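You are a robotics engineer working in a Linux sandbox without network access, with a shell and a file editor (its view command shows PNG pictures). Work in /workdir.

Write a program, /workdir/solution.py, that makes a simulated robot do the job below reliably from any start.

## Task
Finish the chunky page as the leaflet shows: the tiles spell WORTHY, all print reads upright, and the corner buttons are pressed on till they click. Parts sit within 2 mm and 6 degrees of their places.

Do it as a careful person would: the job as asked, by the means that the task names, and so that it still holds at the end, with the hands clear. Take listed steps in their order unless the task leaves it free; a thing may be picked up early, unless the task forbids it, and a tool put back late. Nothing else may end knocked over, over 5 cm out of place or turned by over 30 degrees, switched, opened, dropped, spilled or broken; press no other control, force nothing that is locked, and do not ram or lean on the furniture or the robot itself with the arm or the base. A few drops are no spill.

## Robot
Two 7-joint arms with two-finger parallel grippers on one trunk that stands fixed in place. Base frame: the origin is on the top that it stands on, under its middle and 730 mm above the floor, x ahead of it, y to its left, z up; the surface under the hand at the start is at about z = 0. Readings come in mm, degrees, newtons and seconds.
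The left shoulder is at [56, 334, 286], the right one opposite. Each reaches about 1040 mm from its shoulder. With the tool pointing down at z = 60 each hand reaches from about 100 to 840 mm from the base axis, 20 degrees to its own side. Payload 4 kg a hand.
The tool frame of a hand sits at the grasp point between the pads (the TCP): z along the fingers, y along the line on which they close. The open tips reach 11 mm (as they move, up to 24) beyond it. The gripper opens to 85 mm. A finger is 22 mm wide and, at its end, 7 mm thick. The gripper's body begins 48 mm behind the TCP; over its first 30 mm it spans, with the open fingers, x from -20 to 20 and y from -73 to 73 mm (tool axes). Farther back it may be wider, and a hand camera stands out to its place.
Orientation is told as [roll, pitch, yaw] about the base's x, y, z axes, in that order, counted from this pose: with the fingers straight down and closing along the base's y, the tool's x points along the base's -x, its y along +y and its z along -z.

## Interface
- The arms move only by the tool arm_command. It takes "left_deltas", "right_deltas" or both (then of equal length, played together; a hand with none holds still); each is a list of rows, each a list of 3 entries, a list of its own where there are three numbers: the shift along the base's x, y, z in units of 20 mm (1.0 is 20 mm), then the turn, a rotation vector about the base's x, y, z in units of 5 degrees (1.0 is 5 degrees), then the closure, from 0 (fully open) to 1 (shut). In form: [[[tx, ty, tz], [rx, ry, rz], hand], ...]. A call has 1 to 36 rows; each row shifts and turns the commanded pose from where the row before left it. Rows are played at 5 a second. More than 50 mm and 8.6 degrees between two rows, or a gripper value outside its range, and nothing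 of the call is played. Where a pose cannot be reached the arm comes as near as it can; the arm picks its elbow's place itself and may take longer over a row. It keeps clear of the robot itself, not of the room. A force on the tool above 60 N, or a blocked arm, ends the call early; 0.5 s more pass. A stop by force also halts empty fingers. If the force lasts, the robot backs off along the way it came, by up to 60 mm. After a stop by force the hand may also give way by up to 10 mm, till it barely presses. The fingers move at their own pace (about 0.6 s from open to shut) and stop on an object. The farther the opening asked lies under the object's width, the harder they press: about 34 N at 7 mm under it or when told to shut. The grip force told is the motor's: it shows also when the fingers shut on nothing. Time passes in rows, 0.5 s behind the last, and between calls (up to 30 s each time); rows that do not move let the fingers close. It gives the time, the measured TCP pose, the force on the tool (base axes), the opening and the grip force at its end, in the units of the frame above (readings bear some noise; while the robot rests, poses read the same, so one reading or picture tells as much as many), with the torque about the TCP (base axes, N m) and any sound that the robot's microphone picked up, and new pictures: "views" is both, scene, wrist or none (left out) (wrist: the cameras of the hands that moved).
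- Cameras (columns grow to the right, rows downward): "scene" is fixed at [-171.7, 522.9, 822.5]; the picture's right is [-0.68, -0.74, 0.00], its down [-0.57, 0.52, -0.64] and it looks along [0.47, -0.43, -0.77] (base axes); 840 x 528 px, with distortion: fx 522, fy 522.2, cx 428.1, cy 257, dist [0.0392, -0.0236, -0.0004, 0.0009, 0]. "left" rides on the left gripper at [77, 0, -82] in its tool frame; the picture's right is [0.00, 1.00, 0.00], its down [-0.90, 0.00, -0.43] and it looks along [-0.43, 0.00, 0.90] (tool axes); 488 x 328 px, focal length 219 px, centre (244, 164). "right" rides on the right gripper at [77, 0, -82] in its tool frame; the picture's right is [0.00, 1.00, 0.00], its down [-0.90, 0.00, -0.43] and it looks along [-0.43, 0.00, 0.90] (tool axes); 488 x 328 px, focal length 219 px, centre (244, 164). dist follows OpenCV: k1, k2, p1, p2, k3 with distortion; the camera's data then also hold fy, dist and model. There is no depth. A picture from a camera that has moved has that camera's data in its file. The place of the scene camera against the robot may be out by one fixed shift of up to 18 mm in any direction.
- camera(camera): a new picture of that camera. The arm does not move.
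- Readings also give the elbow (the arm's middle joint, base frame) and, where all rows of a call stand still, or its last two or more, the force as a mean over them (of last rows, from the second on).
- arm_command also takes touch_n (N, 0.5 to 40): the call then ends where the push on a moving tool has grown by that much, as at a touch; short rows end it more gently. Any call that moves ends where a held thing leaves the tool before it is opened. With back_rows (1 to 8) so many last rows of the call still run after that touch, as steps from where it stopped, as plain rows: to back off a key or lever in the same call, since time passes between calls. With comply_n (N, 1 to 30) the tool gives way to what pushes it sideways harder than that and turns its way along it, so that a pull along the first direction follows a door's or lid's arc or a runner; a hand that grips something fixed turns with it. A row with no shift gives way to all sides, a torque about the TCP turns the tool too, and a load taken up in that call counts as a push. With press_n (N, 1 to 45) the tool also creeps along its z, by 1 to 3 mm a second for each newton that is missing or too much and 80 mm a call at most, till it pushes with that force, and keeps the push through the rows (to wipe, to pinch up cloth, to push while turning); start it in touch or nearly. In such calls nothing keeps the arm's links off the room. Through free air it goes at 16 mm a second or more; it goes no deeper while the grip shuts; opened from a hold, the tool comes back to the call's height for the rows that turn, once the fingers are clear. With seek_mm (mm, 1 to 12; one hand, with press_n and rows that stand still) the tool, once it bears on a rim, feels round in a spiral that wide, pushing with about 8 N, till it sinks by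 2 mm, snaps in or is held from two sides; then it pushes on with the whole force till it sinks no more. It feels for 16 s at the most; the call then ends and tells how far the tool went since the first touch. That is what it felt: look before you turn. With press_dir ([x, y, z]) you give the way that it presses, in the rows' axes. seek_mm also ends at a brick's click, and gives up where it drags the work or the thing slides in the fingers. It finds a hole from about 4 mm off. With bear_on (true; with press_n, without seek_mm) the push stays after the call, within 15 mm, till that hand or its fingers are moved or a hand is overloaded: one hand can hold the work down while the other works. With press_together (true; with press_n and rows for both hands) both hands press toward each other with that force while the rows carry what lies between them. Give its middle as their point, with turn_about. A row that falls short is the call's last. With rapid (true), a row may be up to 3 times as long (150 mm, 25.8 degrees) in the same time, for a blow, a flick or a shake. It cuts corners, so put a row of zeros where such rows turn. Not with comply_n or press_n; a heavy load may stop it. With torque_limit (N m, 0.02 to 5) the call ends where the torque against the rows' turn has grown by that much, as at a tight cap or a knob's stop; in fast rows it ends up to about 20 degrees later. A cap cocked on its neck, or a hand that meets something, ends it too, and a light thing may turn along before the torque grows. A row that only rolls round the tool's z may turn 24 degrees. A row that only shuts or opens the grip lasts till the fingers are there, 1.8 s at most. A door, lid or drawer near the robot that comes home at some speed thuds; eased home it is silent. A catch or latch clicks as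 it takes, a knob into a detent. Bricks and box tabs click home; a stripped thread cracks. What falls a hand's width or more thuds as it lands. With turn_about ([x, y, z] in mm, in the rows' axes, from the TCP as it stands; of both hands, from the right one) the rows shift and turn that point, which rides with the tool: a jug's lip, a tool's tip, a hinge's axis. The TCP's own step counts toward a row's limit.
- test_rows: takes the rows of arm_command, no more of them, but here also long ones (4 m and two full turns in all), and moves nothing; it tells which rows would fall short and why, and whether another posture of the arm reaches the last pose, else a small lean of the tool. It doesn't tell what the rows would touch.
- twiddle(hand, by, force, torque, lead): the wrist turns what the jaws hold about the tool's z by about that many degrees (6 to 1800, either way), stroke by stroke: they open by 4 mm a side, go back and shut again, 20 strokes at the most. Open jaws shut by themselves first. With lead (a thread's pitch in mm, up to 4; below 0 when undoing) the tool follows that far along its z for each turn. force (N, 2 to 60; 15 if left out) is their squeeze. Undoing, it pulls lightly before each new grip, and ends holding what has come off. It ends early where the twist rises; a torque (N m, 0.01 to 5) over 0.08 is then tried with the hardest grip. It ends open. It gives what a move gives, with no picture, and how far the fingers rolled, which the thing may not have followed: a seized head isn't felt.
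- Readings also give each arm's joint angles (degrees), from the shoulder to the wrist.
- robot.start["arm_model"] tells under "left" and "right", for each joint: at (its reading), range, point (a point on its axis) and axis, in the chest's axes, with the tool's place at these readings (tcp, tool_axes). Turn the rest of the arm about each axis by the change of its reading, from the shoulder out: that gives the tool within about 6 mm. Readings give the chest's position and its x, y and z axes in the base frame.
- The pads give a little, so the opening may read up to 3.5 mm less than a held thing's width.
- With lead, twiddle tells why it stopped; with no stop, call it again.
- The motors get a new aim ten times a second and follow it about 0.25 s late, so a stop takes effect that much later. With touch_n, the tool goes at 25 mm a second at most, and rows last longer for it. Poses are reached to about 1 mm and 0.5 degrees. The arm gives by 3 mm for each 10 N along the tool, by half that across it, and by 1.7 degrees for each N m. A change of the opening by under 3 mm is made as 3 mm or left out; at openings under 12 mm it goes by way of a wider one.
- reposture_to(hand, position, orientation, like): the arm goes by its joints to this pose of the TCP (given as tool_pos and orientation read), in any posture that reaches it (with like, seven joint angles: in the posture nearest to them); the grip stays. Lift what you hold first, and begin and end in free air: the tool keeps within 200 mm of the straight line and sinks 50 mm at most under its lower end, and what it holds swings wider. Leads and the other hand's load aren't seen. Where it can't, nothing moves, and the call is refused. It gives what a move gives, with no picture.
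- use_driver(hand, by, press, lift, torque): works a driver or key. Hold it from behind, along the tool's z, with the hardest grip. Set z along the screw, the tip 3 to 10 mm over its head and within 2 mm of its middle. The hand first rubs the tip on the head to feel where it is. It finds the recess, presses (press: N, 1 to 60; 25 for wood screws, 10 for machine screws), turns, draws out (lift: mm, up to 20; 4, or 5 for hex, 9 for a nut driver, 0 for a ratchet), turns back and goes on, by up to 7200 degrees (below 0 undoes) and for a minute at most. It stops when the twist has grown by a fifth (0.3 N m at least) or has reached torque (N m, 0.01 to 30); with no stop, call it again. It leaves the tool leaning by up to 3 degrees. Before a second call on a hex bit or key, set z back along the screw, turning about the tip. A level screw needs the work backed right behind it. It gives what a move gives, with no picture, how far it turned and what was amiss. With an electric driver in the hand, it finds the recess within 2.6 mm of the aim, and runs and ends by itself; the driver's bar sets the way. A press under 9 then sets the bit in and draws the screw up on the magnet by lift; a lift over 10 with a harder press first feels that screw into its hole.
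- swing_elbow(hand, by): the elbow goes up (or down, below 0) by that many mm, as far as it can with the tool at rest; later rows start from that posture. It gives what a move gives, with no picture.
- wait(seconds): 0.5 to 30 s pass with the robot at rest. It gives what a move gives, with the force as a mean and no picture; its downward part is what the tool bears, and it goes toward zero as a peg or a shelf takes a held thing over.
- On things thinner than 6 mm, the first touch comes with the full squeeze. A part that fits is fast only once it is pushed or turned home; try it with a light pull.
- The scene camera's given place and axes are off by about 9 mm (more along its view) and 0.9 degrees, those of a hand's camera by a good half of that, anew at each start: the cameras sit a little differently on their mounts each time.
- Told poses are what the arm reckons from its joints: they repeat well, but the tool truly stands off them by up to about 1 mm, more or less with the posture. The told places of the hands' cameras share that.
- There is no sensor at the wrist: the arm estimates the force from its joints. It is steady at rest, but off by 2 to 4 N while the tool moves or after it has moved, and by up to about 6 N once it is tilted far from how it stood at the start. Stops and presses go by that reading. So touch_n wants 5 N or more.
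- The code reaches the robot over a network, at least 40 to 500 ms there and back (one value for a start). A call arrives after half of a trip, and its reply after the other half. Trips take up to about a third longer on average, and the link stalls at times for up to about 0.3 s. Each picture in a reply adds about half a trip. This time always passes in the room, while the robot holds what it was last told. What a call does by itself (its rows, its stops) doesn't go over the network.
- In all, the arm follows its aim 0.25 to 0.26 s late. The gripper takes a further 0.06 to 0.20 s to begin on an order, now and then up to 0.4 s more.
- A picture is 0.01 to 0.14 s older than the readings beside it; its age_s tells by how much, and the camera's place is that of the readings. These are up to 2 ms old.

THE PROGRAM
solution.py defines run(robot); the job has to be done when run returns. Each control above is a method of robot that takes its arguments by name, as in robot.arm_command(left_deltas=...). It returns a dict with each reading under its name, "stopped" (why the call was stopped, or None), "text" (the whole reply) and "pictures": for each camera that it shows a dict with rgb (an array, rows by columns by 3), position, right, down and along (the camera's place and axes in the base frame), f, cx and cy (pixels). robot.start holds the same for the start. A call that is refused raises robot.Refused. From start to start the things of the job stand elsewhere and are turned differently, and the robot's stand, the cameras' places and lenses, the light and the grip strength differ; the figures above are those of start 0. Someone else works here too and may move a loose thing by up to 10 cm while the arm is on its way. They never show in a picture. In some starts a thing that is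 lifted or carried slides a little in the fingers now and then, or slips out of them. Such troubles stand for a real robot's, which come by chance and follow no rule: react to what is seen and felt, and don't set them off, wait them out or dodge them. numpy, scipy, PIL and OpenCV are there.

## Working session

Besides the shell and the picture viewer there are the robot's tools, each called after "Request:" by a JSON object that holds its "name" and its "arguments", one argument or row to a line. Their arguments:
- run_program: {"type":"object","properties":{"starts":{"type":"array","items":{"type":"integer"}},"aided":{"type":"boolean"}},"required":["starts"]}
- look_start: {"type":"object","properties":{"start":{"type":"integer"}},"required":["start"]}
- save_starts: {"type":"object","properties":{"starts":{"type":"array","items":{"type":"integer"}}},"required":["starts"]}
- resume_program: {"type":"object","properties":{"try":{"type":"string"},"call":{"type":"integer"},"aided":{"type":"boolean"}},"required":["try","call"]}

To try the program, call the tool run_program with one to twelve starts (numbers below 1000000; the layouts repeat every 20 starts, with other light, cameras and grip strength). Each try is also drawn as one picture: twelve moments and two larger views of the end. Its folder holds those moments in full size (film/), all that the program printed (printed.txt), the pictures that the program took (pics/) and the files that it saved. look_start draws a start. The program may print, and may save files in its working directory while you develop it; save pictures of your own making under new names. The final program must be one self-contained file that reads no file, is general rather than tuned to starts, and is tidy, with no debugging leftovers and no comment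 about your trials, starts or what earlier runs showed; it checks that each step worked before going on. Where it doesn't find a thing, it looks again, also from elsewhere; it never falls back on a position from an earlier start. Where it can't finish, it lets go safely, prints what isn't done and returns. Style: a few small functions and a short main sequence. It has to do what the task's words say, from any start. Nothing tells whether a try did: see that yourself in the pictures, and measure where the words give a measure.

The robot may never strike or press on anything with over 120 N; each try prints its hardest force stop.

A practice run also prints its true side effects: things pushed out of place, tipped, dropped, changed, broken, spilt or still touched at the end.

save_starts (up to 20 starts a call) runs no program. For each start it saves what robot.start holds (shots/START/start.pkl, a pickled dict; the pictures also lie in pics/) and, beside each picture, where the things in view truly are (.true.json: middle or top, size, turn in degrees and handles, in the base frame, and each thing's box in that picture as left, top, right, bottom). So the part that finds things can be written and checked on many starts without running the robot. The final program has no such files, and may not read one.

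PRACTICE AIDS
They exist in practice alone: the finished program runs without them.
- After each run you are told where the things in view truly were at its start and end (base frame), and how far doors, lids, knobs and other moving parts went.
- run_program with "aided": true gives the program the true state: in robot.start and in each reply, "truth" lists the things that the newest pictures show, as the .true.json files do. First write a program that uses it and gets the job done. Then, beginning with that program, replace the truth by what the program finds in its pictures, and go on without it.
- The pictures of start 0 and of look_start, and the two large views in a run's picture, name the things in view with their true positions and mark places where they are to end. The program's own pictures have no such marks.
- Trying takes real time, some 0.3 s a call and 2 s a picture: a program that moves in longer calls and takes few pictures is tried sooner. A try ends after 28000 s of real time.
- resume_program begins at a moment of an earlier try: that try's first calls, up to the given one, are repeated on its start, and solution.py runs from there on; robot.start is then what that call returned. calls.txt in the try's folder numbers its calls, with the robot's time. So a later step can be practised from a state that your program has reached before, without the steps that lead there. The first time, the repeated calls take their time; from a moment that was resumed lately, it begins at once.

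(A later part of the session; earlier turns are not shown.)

View /workdir/pics/h.png

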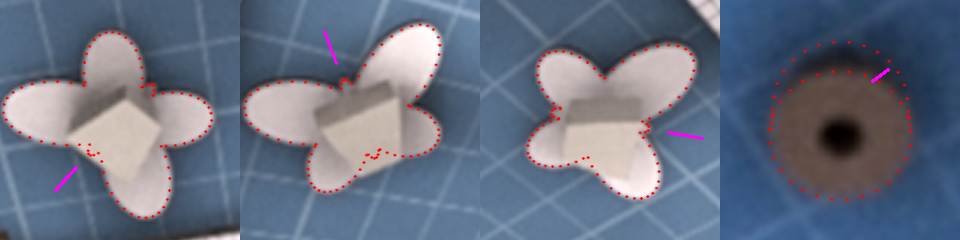

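```bash
cd /workdir && wc -l src/*.py && cat src/a_base.py src/b_view.py src/c_page.py
```

```text
  109 src/a_base.py
   83 src/b_view.py
  144 src/c_page.py
  349 src/d_parts.py
  235 src/e_arm.py
   94 src/f_setup.py
  145 src/g_grasp.py
  144 src/h_hands.py
  197 src/i_job.py
   15 src/z_run.py
 1515 total
"""Finish the chunky page: six letter tiles, the plaque, three butterflies and four buttons.

Both hand cameras are calibrated on the page's pockets. Each part is then found by fitting its
shape to hand-camera pictures, picked up, lined up with its place by sight, put in and checked.
Lengths are in mm, angles in degrees, and a pose is a 4x4 matrix.
"""
import contextlib
import functools
import itertools
import re
from collections import namedtuple

import cv2
import numpy as np
from scipy.spatial import ConvexHull
from scipy.spatial.transform import Rotation

BOARD_TOP = 8.0
PAGE_TOP = 14.0
PAGE_HALF = np.array([74.0, 105.0])
POCKET_DEPTH = 4.0


# ---------------------------------------------------------------- geometry

def turn(x=0.0, y=0.0, z=0.0):
    """The pose that only turns, by this rotation vector."""
    pose = np.eye(4)
    pose[:3, :3] = cv2.Rodrigues(np.radians([x, y, z]))[0]
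    return pose


def shift(x=0.0, y=0.0, z=0.0):
    pose = np.eye(4)
    pose[:3, 3] = x, y, z
    return pose


def placed(pose, position):
    """The same orientation at another position."""
    return shift(*(position - pose[:3, 3])) @ pose


def above(pose, height):
    return shift(z=height) @ pose


def nudged(pose, change):
    """The pose shifted and turned in its own axes."""
    return pose @ shift(*change[:3]) @ turn(*change[3:6])


def difference(pose, other):
    """Shift and rotation vector, in the base's axes, that lead from pose to other."""
    spin = Rotation.from_matrix(other[:3, :3] @ pose[:3, :3].T).as_rotvec(degrees=True)
    return np.r_[other[:3, 3] - pose[:3, 3], spin]


def carry(pose, points):
    return np.asarray(points) @ pose[:3, :3].T + pose[:3, 3]


def inverse(pose):
    return np.linalg.inv(pose)


def length(vectors):
    return np.linalg.norm(vectors, axis=-1)


def unit(vectors):
    return vectors / np.maximum(length(vectors)[..., None], 1e-9)


def wrap(angle):
    return (angle + 180) % 360 - 180


def heading(vector):
    return np.degrees(np.arctan2(vector[1], vector[0]))


def tilt(pose):
    return np.degrees(np.arccos(np.clip(pose[2, 2], -1, 1)))


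def at_height(points, z):
    points = np.asarray(points, float)
    return np.concatenate([points, np.full(points.shape[:-1] + (1,), z)], axis=-1)


def grid(xs, ys):
    return np.stack(np.meshgrid(xs, ys), axis=-1)


def solve(misfit, prior, size, scale, rounds=3):
    """Robust Gauss-Newton from zero; misfit(x) may hold outliers beyond scale, prior(x) not."""
    x = np.zeros(size)
    both = lambda y: np.r_[misfit(y) / scale, prior(y)]
    start, count = both(x), len(misfit(x))
    slopes = np.stack([both(step) - start for step in np.eye(size) * 0.01], axis=1) / 0.01
    for _ in range(2 * rounds):
        error = start + slopes @ x
        weight = np.ones(len(error))
        weight[:count] = 1 / np.sqrt(1 + error[:count] ** 2)
        x = np.linalg.lstsq(slopes * weight[:, None], -start * weight, rcond=None)[0]
    return x


# ---------------------------------------------------------------- pictures

def sample(image, pixels):
    """Values of an image at pixel positions of any array shape."""
    flat = pixels.reshape(-1, 2).astype(np.float32)
    rows = np.resize(flat, (len(flat) // 1024 + 1, 1024, 2))
    values = cv2.remap(image, rows, None, cv2.INTER_LINEAR, borderMode=cv2.BORDER_REPLICATE)
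    return values.reshape((-1,) + image.shape[2:])[:len(flat)].reshape(pixels.shape[:-1] + image.shape[2:])


class View:
    """A picture, the camera's pose, and which of its pixels the fingers leave free."""

    def __init__(self, picture, arm=None):
        self.told = np.eye(4)
        self.told[:3] = np.stack([picture[key] for key in ("right", "down", "along", "position")], axis=1)
        self.arm = arm
        self.camera, self.tool = (self.told, None) if arm is None else (self.told @ arm.mount, arm.pose)
        self.focal = picture["f"]
        self.middle = np.array([picture["cx"], picture["cy"]]) - 0.5
        self.rgb = picture["rgb"].astype(np.float32) / 255
        self.light = cv2.GaussianBlur(self.rgb ** 2.2, (0, 0), 0.6)
        self.free = np.pad(np.ones(np.array(self.rgb.shape[:2]) - 4, np.float32), 2)
        for side in (-1, 1) if arm else ():
            tip = tip_reach(arm.opening)
            corners = [(x * half, side * (arm.opening / 2 + y), z) for x in (-1, 1) for half, y, z in
                       ((12, -1, tip + 1), (12, 10, tip + 1), (13, -1, tip - 40), (20, 24, tip - 25), (22, 50, -40))]
            outline = cv2.convexHull(self.project(carry(self.tool, corners)).astype(np.int32))
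            cv2.fillConvexPoly(self.free, outline, 0)
            cv2.polylines(self.free, [outline], True, 0, 7)

    def maps(self, paint):
        """For each pixel: the share of this paint, its print, the edge strength, and whether it is free."""
        paints, edge = colour_maps(self)
        return cv2.merge([*paints[paint], edge, self.free])

    def ignore(self, point, radius):
        """Leave out what was seen about this point."""
        depth = (point - self.camera[:3, 3]) @ self.camera[:3, 2]
        if depth > 50:
            cv2.circle(self.free, self.project(point).astype(int).tolist(), int(radius * self.focal / depth), 0, -1)

    def project(self, points, camera=None):
        camera = self.camera if camera is None else camera
        local = (points - camera[:3, 3]) @ camera[:3, :3]
        return self.focal * local[..., :2] / np.maximum(local[..., 2:], 1) + self.middle

    def unproject(self, pixels, z):
        """Where the rays through these pixels meet the level z."""
        rays = at_height((pixels - self.middle) / self.focal, 1) @ self.camera[:3, :3].T
        return self.camera[:3, 3] + rays * (z - self.camera[2, 3]) / np.minimum(rays[..., 2:], -1e-3)

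    def sees(self, points):
        return sample(self.free, self.project(points)) > 0.99

    def across(self, points, tangents, outward):
        """Pixels of edge points, and the outward directions across the edges there."""
        pixels = self.project(points)
        normals = unit(self.project(points + 0.1 * tangents) - pixels)[..., ::-1] * [1, -1]
        sign = np.sign(np.sum((self.project(points + 0.1 * outward) - pixels) * normals, axis=-1))
        return pixels, normals * np.where(sign < 0, -1, 1)[..., None]

    def snap(self, pixels, normals, reach, inside, bounded):
        """Offsets to the likeliest edges along the normals, and those edges' contrast.

        Where bounded is set, the edge is one at which the map inside falls off."""
        steps = np.arange(-reach - 1, reach + 1.01, 0.5)
        lines = pixels[:, None] + steps[:, None] * normals[:, None]
        sideways = normals[:, None, ::-1] * [1, -1]
        profile = sum(sample(self.light, lines + k * sideways) for k in (-1, 0, 1)) / 3
        slope = length(profile[:, 2:] - profile[:, :-2])
        contrast = slope / np.sqrt(length(profile[:, 1:-1]) + 0.02)
        within = sample(inside, lines[:, 1:-1] - 1.5 * normals[:, None])
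        beyond = sample(inside, lines[:, 1:-1] + 1.5 * normals[:, None])
        fitting = np.where(bounded[:, None], np.clip(within - beyond, 0, 1), np.minimum(within, beyond))
        merit = np.sqrt(contrast) * (0.12 + fitting) * np.exp(-0.5 * (steps[1:-1] / reach) ** 2)
        peak = (slope[:, 1:-1] >= slope[:, :-2]) & (slope[:, 1:-1] > slope[:, 2:])
        best, row = np.argmax(merit[:, 1:-1] * peak, axis=1) + 1, np.arange(len(pixels))
        before, top, after = (slope[row, best + k] for k in (-1, 0, 1))
        fraction = np.clip(0.5 * (before - after) / np.minimum(before - 2 * top + after, -1e-6), -1, 1)
        return steps[best + 1] + 0.5 * fraction, contrast[row, best] * peak[row, best - 1]


# ---------------------------------------------------------------- the page

# Pockets, in the page's axes (x to the reader's right, y up): x, y, turn, upper width, lower width, height.
POCKETS = [(22.7 * (k - 2.5), 58.9, 0, 20.1, 20.1, 23.1) for k in range(6)] + [
    (24.0, -13.0, -4, 55.1, 55.1, 73.1), (-38.0, 11.0, 20, 23.1, 12.9, 19.6),
    (-35.9, -47.1, -20, 17.5, 9.5, 14.8), (12.1, -77.9, 10, 20.1, 11.1, 16.7)]
STUDS = [(-58.0, 89.0), (58.0, 89.0), (-58.0, -89.0), (58.0, -89.0)]
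PRINT_GRID = at_height(grid(np.arange(-76, 76.1, 0.5), np.arange(-107, 107.1, 0.5)), 0)


def trapezoid(x, y, angle, upper, lower, height):
    corners = np.array([(-lower, -height), (lower, -height), (upper, height), (-upper, height)]) / 2
    return carry(shift(x, y) @ turn(z=angle), at_height(corners, 0))[:, :2]


def along_outline(polygon, spacing, margin):
    """Points on an anticlockwise polygon's sides, with the sides' directions and outward normals."""
    points, tangents = [], []
    for start, end in zip(polygon, np.roll(polygon, -1, axis=0)):
        size = length(end - start)
        count = int(max(size - 2 * margin, 0) / spacing) + 1
        inset = margin / size if count > 1 else 0.5
        points.append(start + np.outer(np.linspace(inset, 1 - inset, count), end - start))
        tangents.append(np.tile(unit(end - start), (count, 1)))
    points, tangents = at_height(np.vstack(points), 0), at_height(np.vstack(tangents), 0)
    return points, tangents, np.cross(tangents, [0, 0, 1])


POCKET_EDGES = [np.vstack(item) for item in zip(*(along_outline(trapezoid(*p), 2.5, 2) for p in POCKETS))]
POCKET_EDGES = [item[np.abs(POCKET_EDGES[0][:, 0]) < 66] for item in POCKET_EDGES]


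def search_pattern(view, image, level, layers, half):
    """How well, and in which pose, flat layers of (outline, shade) show in one of a view's images."""
    xs, ys = np.arange(-60, 660, 2.0), np.arange(-660, 760, 2.0)
    points = at_height(grid(xs, ys), level)
    flat = np.where(view.sees(points), sample(np.float32(image), view.project(points)), np.float32(0.3))
    best = (0.0, np.eye(4))
    for yaw in range(-180, 180, 4):
        pattern = np.full((2 * half + 1,) * 2, 0.3, np.float32)
        for outline, shade in layers:
            corners = carry(turn(z=yaw), at_height(outline, 0))[:, :2] / 2 + half
            cv2.fillConvexPoly(pattern, np.int32(corners * 16), shade, shift=4)
        _, match, _, (column, row) = cv2.minMaxLoc(cv2.matchTemplate(flat, pattern, cv2.TM_CCOEFF_NORMED))
        if match > best[0]:
            best = (match, shift(xs[column + half], ys[row + half], level) @ turn(z=yaw))
    return best


def search_page(view):
    layers = [(trapezoid(0, 0, 0, 148, 148, 210), 1.0)] + [(trapezoid(*pocket), 0.25) for pocket in POCKETS]
    return search_pattern(view, view.rgb[..., 0], PAGE_TOP, layers, 65)


def pocket_edges(view, page, reach):
    """Pocket edges that a view shows: their points on the page, their pixels and their normals."""
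    points, tangents, outward = POCKET_EDGES
    world = carry(page, points)
    pixels, normals = view.across(world, tangents @ page[:3, :3].T, outward @ page[:3, :3].T)
    red = view.rgb[..., 0]
    dark = np.clip(2.2 - 2.5 * red / np.percentile(sample(red, pixels), 90), 0, 1).astype(np.float32)
    offsets, contrast = view.snap(pixels, normals, reach, dark, np.ones(len(points), bool))
    good = (contrast > 0.08) & view.sees(world)
    return points[good], (pixels + offsets[:, None] * normals)[good], normals[good]


def edge_misfit(view, pose, edges, camera=None):
    points, pixels, normals = edges
    return np.sum((view.project(carry(pose, points), camera) - pixels) * normals, axis=1)


def fit_pockets(view, page):
    """The page's pose in one view, from a rough one, and the pocket edges that it rests on."""
    for reach in (8, 6, 4, 3, 2, 2):
        edges = pocket_edges(view, page, reach)
        change = solve(lambda x: edge_misfit(view, nudged(page, x), edges),
                       lambda x: x / [4, 4, 4, 0.5, 0.5, 2], 6, reach / 5)
        page = nudged(page, change)
    return page, edges


def calibrate(views):
    """Camera mount and page pose that explain the pockets in all views, and the share of edges that agree."""
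    pages, found = zip(*(fit_pockets(view, search_page(view)[1]) for view in views))
    page, mount = pages[0], np.eye(4)

    def misfit(x):
        return np.concatenate([edge_misfit(view, nudged(page, x), edges, view.told @ nudged(mount, x[6:]))
                               for view, edges in zip(views, found)])

    def prior(x):
        moved = nudged(page, x)
        return np.r_[(moved[2, 3] - PAGE_TOP) / 0.1, moved[:2, 2] / 0.0005,
                     difference(np.eye(4), nudged(mount, x[6:])) / np.repeat([8, 0.6], 3)]

    for scale in (4, 2, 1, 0.4, 0.4):
        change = solve(misfit, prior, 12, scale)
        page, mount = nudged(page, change), nudged(mount, change[6:])
    for view in views:
        view.camera = view.told @ mount
    return mount, page, np.sum(np.abs(misfit(np.zeros(12))) < 1) / (len(views) * len(POCKET_EDGES[0]))


def page_print(view, page):
    """The page as a view shows it, laid flat at two pixels to the mm, and where it is visible."""
    world = carry(page, PRINT_GRID)
    return sample(np.sqrt(view.light[..., 1] + view.light[..., 2]), view.project(world)), view.sees(world)


def track_page(view, page, reference):
    """The page's exact pose in a view, by patches of its print; None if too few are seen."""
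    pattern, known = reference
    slopes = np.stack(np.gradient(cv2.GaussianBlur(pattern, (0, 0), 1))[::-1], axis=-1)
    for reach in (10, 4, 3):
        flat, seen = page_print(view, page)
        flat = np.pad(flat, reach, mode="edge")
        found = []
        for row, column in itertools.product(range(0, 404, 13), range(0, 280, 13)):
            box = np.s_[row:row + 26, column:column + 26]
            point = PRINT_GRID[box].mean(axis=(0, 1))
            if not (seen[box].all() and known[box].all()) or length(point[:2] - STUDS).min() < 14:
                continue
            around = flat[row:row + 26 + 2 * reach, column:column + 26 + 2 * reach]
            match = cv2.matchTemplate(around, pattern[box], cv2.TM_CCOEFF_NORMED)
            _, top, _, (x, y) = cv2.minMaxLoc(match)
            if top < 0.75 or not (0 < x < 2 * reach and 0 < y < 2 * reach):
                continue
            low, high = match[[y, y - 1], [x - 1, x]], match[[y, y + 1], [x + 1, x]]
            offset = np.array([x, y]) - reach + 0.5 * (low - high) / np.minimum(low + high - 2 * top, -1e-6)
            strengths, ways = np.linalg.eigh(np.einsum("ijk,ijl->kl", slopes[box], slopes[box]))
            found += [(point, point + at_height(offset / 2, 0), at_height(way, 0))
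                      for way, strength in zip(ways.T, strengths) if strength > 0.2 * strengths[1]]
        if len(found) < 30:
            return None
        points, shown, ways = (np.array(item) for item in zip(*found))
        pixels, normals = view.across(carry(page, shown), np.cross(ways, [0, 0, 1]) @ page[:3, :3].T,
                                      ways @ page[:3, :3].T)
        misfit = lambda x: np.sum((view.project(carry(nudged(page, x), points)) - pixels) * normals, axis=1)
        change = solve(misfit, lambda x: x / [4, 4, 1.5, 0.3, 0.3, 1], 6, reach / 10, rounds=6)
        agreeing = np.sum(np.abs(misfit(change)) < 0.7)
        page = nudged(page, change)
    return page if agreeing >= 30 else None
```

```bash
cd /workdir && cat src/d_parts.py
```

```text
# ---------------------------------------------------------------- the parts

# Paints, once the board sets the white balance: log(red/green), log(blue/green), range of log brightness.
BOARD_RGB = np.array([0.34, 0.48, 0.63])
PAINTS = {
    "pink": (0.28, -0.01, -2.2, 0.1), "orange": (0.45, -0.50, -2.4, -0.3), "yellow": (0.17, -0.78, -2.4, -0.1),
    "green": (-0.29, -0.36, -2.2, -0.2), "teal": (-0.74, 0.03, -2.2, -0.3), "blue": (-0.35, 0.375, -2.0, -0.2),
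    "brown": (0.30, -0.20, -1.8, -0.6), "sheen": (0.21, -0.07, -2.2, -0.2), "wood": (0.15, -0.35, -1.6, -0.1),
    "board": (-0.32, 0.26, -1.9, -0.2), "black": (0.0, 0.01, -3.0, -1.35), "white": (-0.02, 0.02, -1.05, 0.3)}
LETTERS = {
    "W": [[(-6.3, 5), (-3.3, -5), (0, 4.6), (3.3, -5), (6.3, 5)]],
    "O": [[(4.4 * np.cos(a), 4.7 * np.sin(a)) for a in np.linspace(0, 2 * np.pi, 17)]],
    "R": [[(-3.6, -5), (-3.6, 4.6), (1.5, 4.6), (3.6, 3.4), (3.6, 1), (1.5, -0.4), (-3.6, -0.4)], [(1, -1), (4, -5)]],
    "T": [[(-4, 4.6), (4, 4.6)], [(0, 4.6), (0, -5)]],
    "H": [[(-3.5, 5), (-3.5, -5)], [(3.5, 5), (3.5, -5)], [(-3.5, 0.2), (3.5, 0.2)]],
    "Y": [[(-3.6, 5), (0, -0.3), (3.6, 5)], [(0, -0.3), (0, -5)]]}
VERSE = [[(-20, y), (20, y)] for y in (14.3, 10.5, 6.6, 2.7, -1.1, -5)] + [[(-15, -24.3), (15, -24.3), (-15, -25.5)]]
# A butterfly's wings and body as ellipses, in wingspans: x, y, half axes, turn.
WINGS = [(side * x, y, long, short, side * angle) for side in (-1, 1) for x, y, long, short, angle in
         ((0.24, 0.16, 0.29, 0.165, 35), (0.18, -0.16, 0.21, 0.14, -45))] + [(0, 0, 0.055, 0.245, 0)]
SLOTS = [(side * x, y, long, 0.026, side * angle) for side in (-1, 1) for x, y, long, angle in
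         ((0.31, 0.205, 0.135, 35), (0.18, 0.23, 0.1, 52), (0.272, 0.085, 0.092, 17), (0.22, -0.13, 0.076, -30),
          (0.148, -0.21, 0.075, -55))]
UP = np.array([0.0, 0.0, 1.0])
CROSS = np.array([(1, 0, 0), (-1, 0, 0), (0, 1, 0), (0, -1, 0)])


def ellipse(x, y, long, short, angle):
    around = np.linspace(0, 2 * np.pi, 28, endpoint=False)
    points = np.stack([long * np.cos(around), short * np.sin(around)], axis=1) * 1.004
    return carry(shift(x, y) @ turn(z=angle), at_height(points, 0))[:, :2]


def depth_in(polygons, points):
    """How far each point lies inside the polygons; below zero outside."""
    return np.array([max(cv2.pointPolygonTest(np.float32(polygon), tuple(map(float, point[:2])), True)
                         for polygon in polygons) for point in points])


def walls(outline, low, high):
    rim = np.vstack([along_outline(outline, 1.5, 0)[0], at_height(outline, 0)])
    return np.vstack([rim + z * UP for z in np.linspace(low, high, 7)])


def log_colours(view, rgb):
    return np.log(cv2.GaussianBlur(rgb, (0, 0), 0.7) * view.arm.balance + 0.03).astype(np.float32)


def paint_shares(logs):
    """How much each pixel belongs to each paint, which a sheen may make paler."""
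    red, blue, bright = logs[..., 0] - logs[..., 1], logs[..., 2] - logs[..., 1], logs.mean(axis=-1)
    misses = []
    for r, b, low, high in PAINTS.values():
        depth = np.clip((red * r + blue * b) / (r * r + b * b), 0.72, 1.03)
        shade = 0.6 * (bright - bright.clip(low, high))
        misses.append(np.sqrt((red - depth * r) ** 2 + (blue - depth * b) ** 2 + shade ** 2))
    weights = np.exp(-np.minimum(misses, 1) / 0.02)
    return dict(zip(PAINTS, np.float32(weights / (weights.sum(axis=0) + np.exp(-0.22 / 0.02)))))


@functools.lru_cache(maxsize=5)
def colour_maps(view):
    """For each paint, its share of each pixel and how strongly print shows there; and the edges' strength."""
    logs = log_colours(view, view.rgb)
    unslotted = log_colours(view, cv2.morphologyEx(view.rgb, cv2.MORPH_OPEN, cv2.getStructuringElement(2, (5, 5))))
    shares, wings = paint_shares(logs), paint_shares(unslotted)
    red, green, blue = cv2.split(unslotted)
    black = np.clip((-1.15 - blue) / 0.3 + 0.5, 0, 1) * np.clip(2.5 - np.abs(red - green + 0.03) / 0.08, 0, 1)
    edge = np.tanh(length(np.concatenate(np.gradient(logs, axis=(0, 1)), axis=-1)) / 0.12)
    dark = -logs.mean(axis=-1)
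    maps = {paint: (share, dark) for paint, share in shares.items()}
    brown = shares["brown"] + shares["sheen"] + shares["pink"] * np.clip((dark - 1.0) / 0.3, 0, 1)
    pale = np.clip(3 - np.ptp(logs, axis=-1) / 0.09, 0, 1) * np.clip((1.45 - dark) / 0.3, 0, 1)
    maps.update(pink=(shares["pink"] + shares["sheen"], dark), white=(shares["white"], edge), pale=(pale, logs[..., 0]),
                brown=(brown, dark), black=(black, -logs[..., 2]),
                gold=(wings["yellow"] + wings["wood"], logs[..., 0] - 2 * logs[..., 2]))
    return maps, edge


class Shape:
    """A kind of part. Its origin is the middle of its underside; its top layer has one paint."""

    def __init__(self, paint, polygons, height, layer, drawing, foot=None, symmetry=360, underside=None):
        self.paint, self.height, self.symmetry = paint, height, symmetry
        self.solid, self.winged, self.overturned = layer == height, foot is not None, None
        self.outline = cv2.convexHull(np.float32(np.vstack(polygons)))[:, 0].astype(float)
        self.radius = length(self.outline).max()
        lower = self.outline if foot is None else foot
        self.hull = np.vstack([at_height(lower, 0), at_height(self.outline, height),
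                               at_height(self.outline, 0 if foot is None else height - 3)])
        self.planes = ConvexHull(self.hull).equations
        self.shell = walls(self.outline, height - 3 if self.winged else 0, height)
        self.anchor = np.array([0, 0, height - layer / 2])
        self.build_skin(polygons, layer)
        self.prints = [self.build_print(sheet, side) for sheet, side in ((drawing, 1), (underside, -1))
                       if sheet is not None]

    def build_skin(self, polygons, layer):
        """Points on the painted faces with their normals, and edges with the two faces that meet in each."""
        step = self.radius / 4.5
        rim = [np.vstack(item) for item in zip(*(along_outline(p, step * 0.8, 1.5) for p in polygons))]
        points, tangents, outward = (item[depth_in(polygons, rim[0]) < 0.05] for item in rim)
        ups = np.tile(UP, (len(points), 1))
        edges = [(points + self.height * UP, tangents, outward + ups, ups, outward),
                 (points + (self.height - layer) * UP, tangents, outward - ups, -ups, outward)]
        face = grid(*[np.arange(-4.5, 5) * step] * 2).reshape(-1, 2)
        face = np.vstack([face[depth_in(polygons, face) > 1], (points - 1.2 * outward)[::2, :2]])
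        skin = [(at_height(face, self.height), np.tile(UP, (len(face), 1)))]
        if self.solid:
            skin += [(at_height(face, 0), -skin[0][1])] + [(points + z * UP, outward)
                                                           for z in np.linspace(1.5, self.height - 1.5, 3)]
            sides = along_outline(polygons[0], np.inf, 0)[2]
            edges += [(at_height(polygons[0], z), np.tile(UP, (len(sides), 1)), sides + np.roll(sides, 1, axis=0),
                       sides, np.roll(sides, 1, axis=0)) for z in np.linspace(2, self.height - 2, 4)]
        self.edges = [np.vstack(item) for item in zip(*edges)]
        self.skin, self.normals = (np.vstack(item) for item in zip(*skin))
        self.area = step ** 2 * np.sum(depth_in(polygons, grid(*[np.arange(-4.5, 5) * step] * 2).reshape(-1, 2)) > 0)

    def build_print(self, drawing, side):
        """Points on the top (side 1) or underside (-1), and how much more than their mean the drawing covers each."""
        half, count = np.abs(self.outline).max(axis=0) * (1.15 if self.winged else 0.85), 21 if self.winged else 14
        points = grid(np.linspace(-half[0], half[0], count), np.linspace(-half[1], half[1], count)).reshape(-1, 2)
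        points = points[depth_in([self.outline], points) > (-4 if self.winged else 0.8)]
        ink = sample(cv2.GaussianBlur(drawing, (0, 0), 5 if self.winged else 0.3 * self.radius), points * 5 + 200)
        return at_height(points, max(side, 0) * self.height), unit(ink - ink.mean()), side

    def edges_seen(self, eyes):
        """Which edges show from these directions, and which of them bound the paint."""
        first, second = (eyes @ faces.T > 0.04 for faces in self.edges[3:])
        bounding = (first ^ second) & (self.solid | (eyes[..., 2:] > 0.1))
        sharp = np.sum(self.edges[3] * self.edges[4], axis=1) < 0.5
        return bounding | (first & second & sharp & self.solid), bounding

    def evidence(self, view, poses):
        """For each pose, how well the paint, the edges and the print agree with a view, each from 0 to 1."""
        maps = view.maps(self.paint)
        turns = poses[:, :3, :3]
        eyes = unit(((view.camera[:3, 3] - poses[:, :3, 3])[:, None] @ turns)[:, 0] - self.anchor)
        read = lambda points: sample(maps, view.project(points @ turns.transpose(0, 2, 1) + poses[:, None, :3, 3]))
        mean = lambda values, k, weights: (np.sum(values[..., k] * values[..., 3] * weights, axis=1) /
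                                           (np.sum((0.3 + 0.7 * values[..., 3]) * weights, axis=1) + 1e-6))
        points, tangents, outward = self.edges[:3]
        shown, bounding = self.edges_seen(eyes)
        beyond = unit(np.cross(tangents, eyes[:, None]))
        beyond *= np.sign(np.sum(beyond * outward, axis=-1, keepdims=True))
        pixel = length(view.camera[:3, 3] - poses[0, :3, 3]) / view.focal
        paint = mean(read(self.skin), 0, np.clip(eyes @ self.normals.T - 0.05, 0, 1))
        paint -= mean(read(points + 2 * pixel * beyond), 0, bounding)
        printed = sum(self.print_match(read(spots), ink) * np.clip(5 * side * eyes[:, 2], 0, 1)
                      for spots, ink, side in self.prints)
        evidence = np.stack([paint, mean(read(points), 2, shown), printed], axis=1)
        return evidence * (1 if self.solid else np.clip(1.7 * eyes[:, 2:] - 0.1, 0, 1))

    def print_match(self, values, ink):
        dark, free = values[..., 1], values[..., 3]
        dark = free * (dark - np.sum(dark * free, axis=1, keepdims=True) / (free.sum(axis=1, keepdims=True) + 1e-6))
        return dark @ ink / np.hypot(length(dark), 0.04 * len(ink) ** 0.5) - 0.25 * (self.solid and self.symmetry > 0)

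    def score(self, views, poses):
        weights = [0.15, 0.8, 1.5] if self is PLAQUE else [0.7, 0.4, 1.5] if self.winged else [1, 0.5, 1]
        return np.mean([self.evidence(view, poses) @ weights for view in views], axis=0)


class Overturned(Shape):
    """A butterfly on its back: the pale backs of its wings, and on them the foot by which it is taken."""

    def __init__(self, wings, foot):
        super().__init__("pale", wings, 3, 1, drawn(patches=[(wing, 1.0) for wing in wings]), foot)
        self.hull = np.vstack([self.hull, at_height(foot, 15)])
        self.planes, self.shell = ConvexHull(self.hull).equations, walls(foot, 3, 15)


def drawn(strokes=(), patches=()):
    """A drawing at five pixels to the mm, of strokes and of patches with their shades."""
    sheet, pixels = np.zeros((400, 400), np.float32), lambda points: np.int32(np.array(points) * 5 + 200.5)
    cv2.polylines(sheet, [pixels(line) for line in strokes], False, 1.0, 10)
    for outline, shade in patches:
        cv2.fillConvexPoly(sheet, pixels(outline), shade)
    return sheet


def tile(letter, paint):
    return Shape(paint, [trapezoid(0, 0, 0, 19, 19, 22)], 14, 14, drawn(LETTERS[letter]),
                 symmetry=180 if letter in "OH" else 360)


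def butterfly(span, paint, pocket):
    wings, slots = ([ellipse(*np.array(oval) * [span, span, span, span, 1]) for oval in ovals]
                    for ovals in (WINGS, SLOTS))
    drawing = drawn(patches=[(wing, 1.0) for wing in wings] + [(slot, 0.1) for slot in slots])
    foot = trapezoid(0, 0, 0, *np.array(pocket[3:]) - 1.1)
    shape = Shape(paint, wings, 15, 1, drawing, foot)
    shape.overturned = Overturned(wings, foot)
    return shape


BUTTON = Shape("brown", [ellipse(0, 0, 9, 9, 0)], 10.5, 10.5, drawn([ellipse(0, 0, 6.6, 6.6, 0)]), symmetry=0,
               underside=drawn(patches=[(ellipse(0, 0, 3.3, 3.3, 0), 1.0)]))
PLAQUE = Shape("white", [trapezoid(0, 0, 0, 54, 54, 72)], 13, 0, drawn(VERSE))
SHAPES = {f"tile {letter}": tile(letter, paint) for letter, paint in zip("WORTHY", PAINTS)}
SHAPES.update({"plaque": PLAQUE, "large butterfly": butterfly(54, "black", POCKETS[7]),
               "small butterfly": butterfly(40, "black", POCKETS[8]),
               "gold butterfly": butterfly(46, "gold", POCKETS[9])})


# ---------------------------------------------------------------- finding parts

def blobs(view, shape):
    """Pixels at the middles of patches that have about the paint and size of a part."""
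    paint, _, edge, _ = cv2.split(view.maps(shape.paint))
    if shape is PLAQUE:
        layers = [(trapezoid(0, y, 0, width, width, height), shade) for y, width, height, shade in
                  ((0, 57, 75, 1.0), (0, 48, 66, 0.0), (4.6, 40, 22, 1.0), (-25, 31, 4, 1.0))]
        match, pose = search_pattern(view, edge, BOARD_TOP + shape.height, layers, 24)
        return view.project(carry(pose, [[0, 0, 0]]))[:int(match > 0.35)]
    patches = np.uint8((cv2.GaussianBlur(paint, (0, 0), 1.2) > (0.4 if shape.winged else 0.5)) & (view.free > 0))
    _, _, sizes, middles = cv2.connectedComponentsWithStats(patches)
    rays = view.unproject(middles, BOARD_TOP + shape.anchor[2]) - view.camera[:3, 3]
    facing = np.clip(-unit(rays)[:, 2], 0.7 if shape.solid else 0.1, 1)
    ratio = sizes[:, 4] * (rays @ view.camera[:3, 2] / view.focal) ** 2 * (unit(rays) @ view.camera[:3, 2]) / facing / shape.area
    return middles[1:][((ratio > (0.1 if shape.winged else 0.2)) & (ratio < 2.8) & (length(rays) < 650))[1:]]


def new_on_page(view, shape):
    """Pixels about which the page shows edges that its print doesn't have."""
    page = track_page(view, view.arm.page, view.arm.reference)
    if page is None:
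        return np.zeros((0, 2))
    (flat, seen), (pattern, known) = page_print(view, page), view.arm.reference
    now, before = (length(np.stack(np.gradient(np.log(image + 0.05)), axis=-1)) for image in (flat, pattern))
    new = np.clip(now - cv2.dilate(before, np.ones((5, 5))), 0, 0.05) * (seen & known)
    new = cv2.GaussianBlur(new, (0, 0), 12)
    peaks = (new == cv2.dilate(new, np.ones((25, 25)))) & (new > 0.002)
    return view.project(carry(page, PRINT_GRID[peaks]))


def levels_at(page, point):
    """Heights of the surfaces that a part near this point may rest on."""
    local = carry(inverse(page), point)[:2]
    board, sheet = np.max(np.abs(local - [0, 20]) - [400, 160]), np.max(np.abs(local) - PAGE_HALF)
    pocket = length(local - np.array(POCKETS)[:, :2]).min()
    return [z for z, there in ((0.0, board > -22), (BOARD_TOP, board < 22 and sheet > -10), (PAGE_TOP, sheet < 10),
                               (PAGE_TOP - POCKET_DEPTH, pocket < 12), (PAGE_TOP + 10, sheet < 0)) if there]


def resting(shape, view, pixels, turns, levels):
    """Poses with these orientations, seen at these pixels, whose lowest points lie on these levels."""
    heights = levels - (turns[:, 2] @ (shape.hull - shape.anchor).T).min(axis=1)
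    poses = np.tile(np.eye(4), (len(turns), 1, 1))
    poses[:, :3, :3] = turns
    poses[:, :3, 3] = view.unproject(pixels, heights[:, None]) - turns @ shape.anchor
    return poses


def search_pose(shape, views, pixel, page, count=2500):
    """The resting pose near a pixel of the first view that fits all views best, and its score."""
    random = np.random.default_rng(0)
    levels = levels_at(page, views[0].unproject(pixel, BOARD_TOP + shape.anchor[2]))
    lying = [turn(x=90), turn(x=-90), turn(y=90), turn(y=-90), turn(x=180)] if shape.solid else []
    flat = [(turn(z=yaw) @ side)[:3, :3] for side in [np.eye(4)] + lying for yaw in range(0, 360, 12) for _ in levels]
    flat += flat[:30 * len(levels)] * 6
    loose = Rotation.random(4 * count, random).as_matrix()
    turns = np.vstack([flat, loose[loose[:, 2, 2] > (-1 if shape.solid else 0.3)][:count]])
    levels, tilted = np.resize(levels, len(turns)), np.arange(len(turns)) >= len(flat)
    stray = shape.radius * views[0].focal / length(views[0].unproject(pixel, 0) - views[0].camera[:3, 3])
    pixels = pixel + random.normal(size=(len(turns), 2)) * stray * random.choice([0, 0.1, 0.25], (len(turns), 1))
    rate = lambda p, t, k: shape.score(views, resting(shape, views[0], p, t, levels[k])) - 0.12 * tilted[k]
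    kinds = np.arange(len(turns))
    scores = rate(pixels, turns, kinds)
    for keep, spread in ((40, 1), (40, 0.8), (24, 0.6), (16, 0.45), (10, 0.3), (6, 0.2), (4, 0.12), (3, 0.07)):
        order = np.argsort(-scores)
        best = np.r_[order[tilted[kinds[order]]][:keep], order[~tilted[kinds[order]]][:keep // 2 + 1]]
        parents = np.repeat(best, 500 // len(best))
        steps = random.normal(size=(len(parents), 5)) * spread * (np.r_[-1, parents[:-1]] == parents)[:, None]
        steps[:, :2] *= tilted[kinds[parents], None]
        turns = Rotation.from_rotvec(steps[:, :3] * 0.14).as_matrix() @ turns[parents]
        pixels, kinds = pixels[parents] + steps[:, 3:] * stray * 0.13, kinds[parents]
        scores = rate(pixels, turns, kinds)
        winners = np.argmax(scores.reshape(len(best), -1), axis=1) + np.arange(len(best)) * (500 // len(best))
        pixels, turns, kinds, scores = pixels[winners], turns[winners], kinds[winners], scores[winners]
    best = [np.argmax(scores)]
    return resting(shape, views[0], pixels[best], turns[best], levels[kinds[best]])[0], scores[best[0]]


def part_edges(shape, view, pose, reach):
    """Edges of a part that a view shows: their points on the part, their pixels and their normals."""
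    points, tangents, outward = shape.edges[:3]
    shown, bounding = shape.edges_seen(unit(carry(inverse(pose), view.camera[:3, 3]) - shape.anchor))
    world = carry(pose, points)
    pixels, normals = view.across(world, tangents @ pose[:3, :3].T, outward @ pose[:3, :3].T)
    offsets, contrast = view.snap(pixels, normals, reach, view.maps(shape.paint)[..., 0].copy(), bounding)
    good = shown & (contrast > 0.03) & view.sees(world)
    return points[good], (pixels + offsets[:, None] * normals)[good], normals[good]


def fit_edges(shape, views, pose, prior, reaches=(3, 2, 1.5)):
    """The pose refined on the part's edges, held by prior(pose)."""
    for reach in reaches:
        found = [part_edges(shape, view, pose, reach) for view in views]
        misfit = lambda x: np.concatenate([edge_misfit(v, nudged(pose, x), e) for v, e in zip(views, found)])
        change = solve(misfit, lambda x: np.r_[prior(nudged(pose, x)), x / 5], 6, reach / 3)
        pose = nudged(pose, change)
    return pose


def fit_resting(shape, views, pose):
    """A pose from search_pose, refined."""
    lowest = lambda other: carry(other, shape.hull)[:, 2].min()
    flat = np.abs(pose[2, :3]).max() > 0.9999
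    prior = lambda other: np.r_[(lowest(other) - lowest(pose)) / 0.3, (other - pose)[2, :3] * (500 if flat else 10)]
    return fit_edges(shape, views, pose, prior)


def search_near(shape, view, pose, axes, spread):
    """The best fitting pose about a given one, shifted and turned in these axes by about spread."""
    random, centre = np.random.default_rng(0), placed(axes, carry(pose, shape.anchor))
    steps = np.zeros((1, 6))
    for share in (1, 0.5, 0.3, 0.15, 0.08):
        steps = np.vstack([steps, np.resize(steps, (500, 6)) + random.normal(size=(500, 6)) * spread * share])
        moves = np.tile(np.eye(4), (len(steps), 1, 1))
        moves[:, :3, 3], moves[:, :3, :3] = steps[:, :3], Rotation.from_rotvec(np.radians(steps[:, 3:])).as_matrix()
        poses = centre @ moves @ inverse(centre) @ pose
        order = np.argsort(-shape.score([view], poses) + 0.01 * np.sum((steps / spread) ** 2, axis=1))
        steps = steps[order[:5]]
    return poses[order[0]]


def in_work_area(page, point):
    """Whether a loose part may lie here: about the board, before the leaflet and not under the robot."""
    x, y = carry(inverse(page), point)[:2]
    return abs(x) < 530 and y < (260 if abs(x) > 190 else 195) and point[0] > -40 and length(point[:2]) > 55


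def on_page(page, points, margin=0.0):
    return np.all(np.abs(carry(inverse(page), points)[..., :2]) < PAGE_HALF + margin, axis=-1)


def candidates(shape, views, page, where, seeds=blobs):
    """Poses at which the views show something like this part, the likeliest first."""
    fits = [search_pose(shape, [view], pixel, page, 300) for view in views for pixel in seeds(view, shape)
            if where(view.unproject(pixel, BOARD_TOP + shape.anchor[2]))]
    found = []
    for pose, score in sorted(fits, key=lambda fit: -fit[1]):
        near = lambda fit: length(fit[0][:2, 3] - pose[:2, 3]) < shape.radius + 5
        if not any(map(near, found)):
            found.append((pose, score + 0.05 * min(sum(map(near, fits)) - 1, 2)))
    return sorted(found, key=lambda fit: -fit[1])
```

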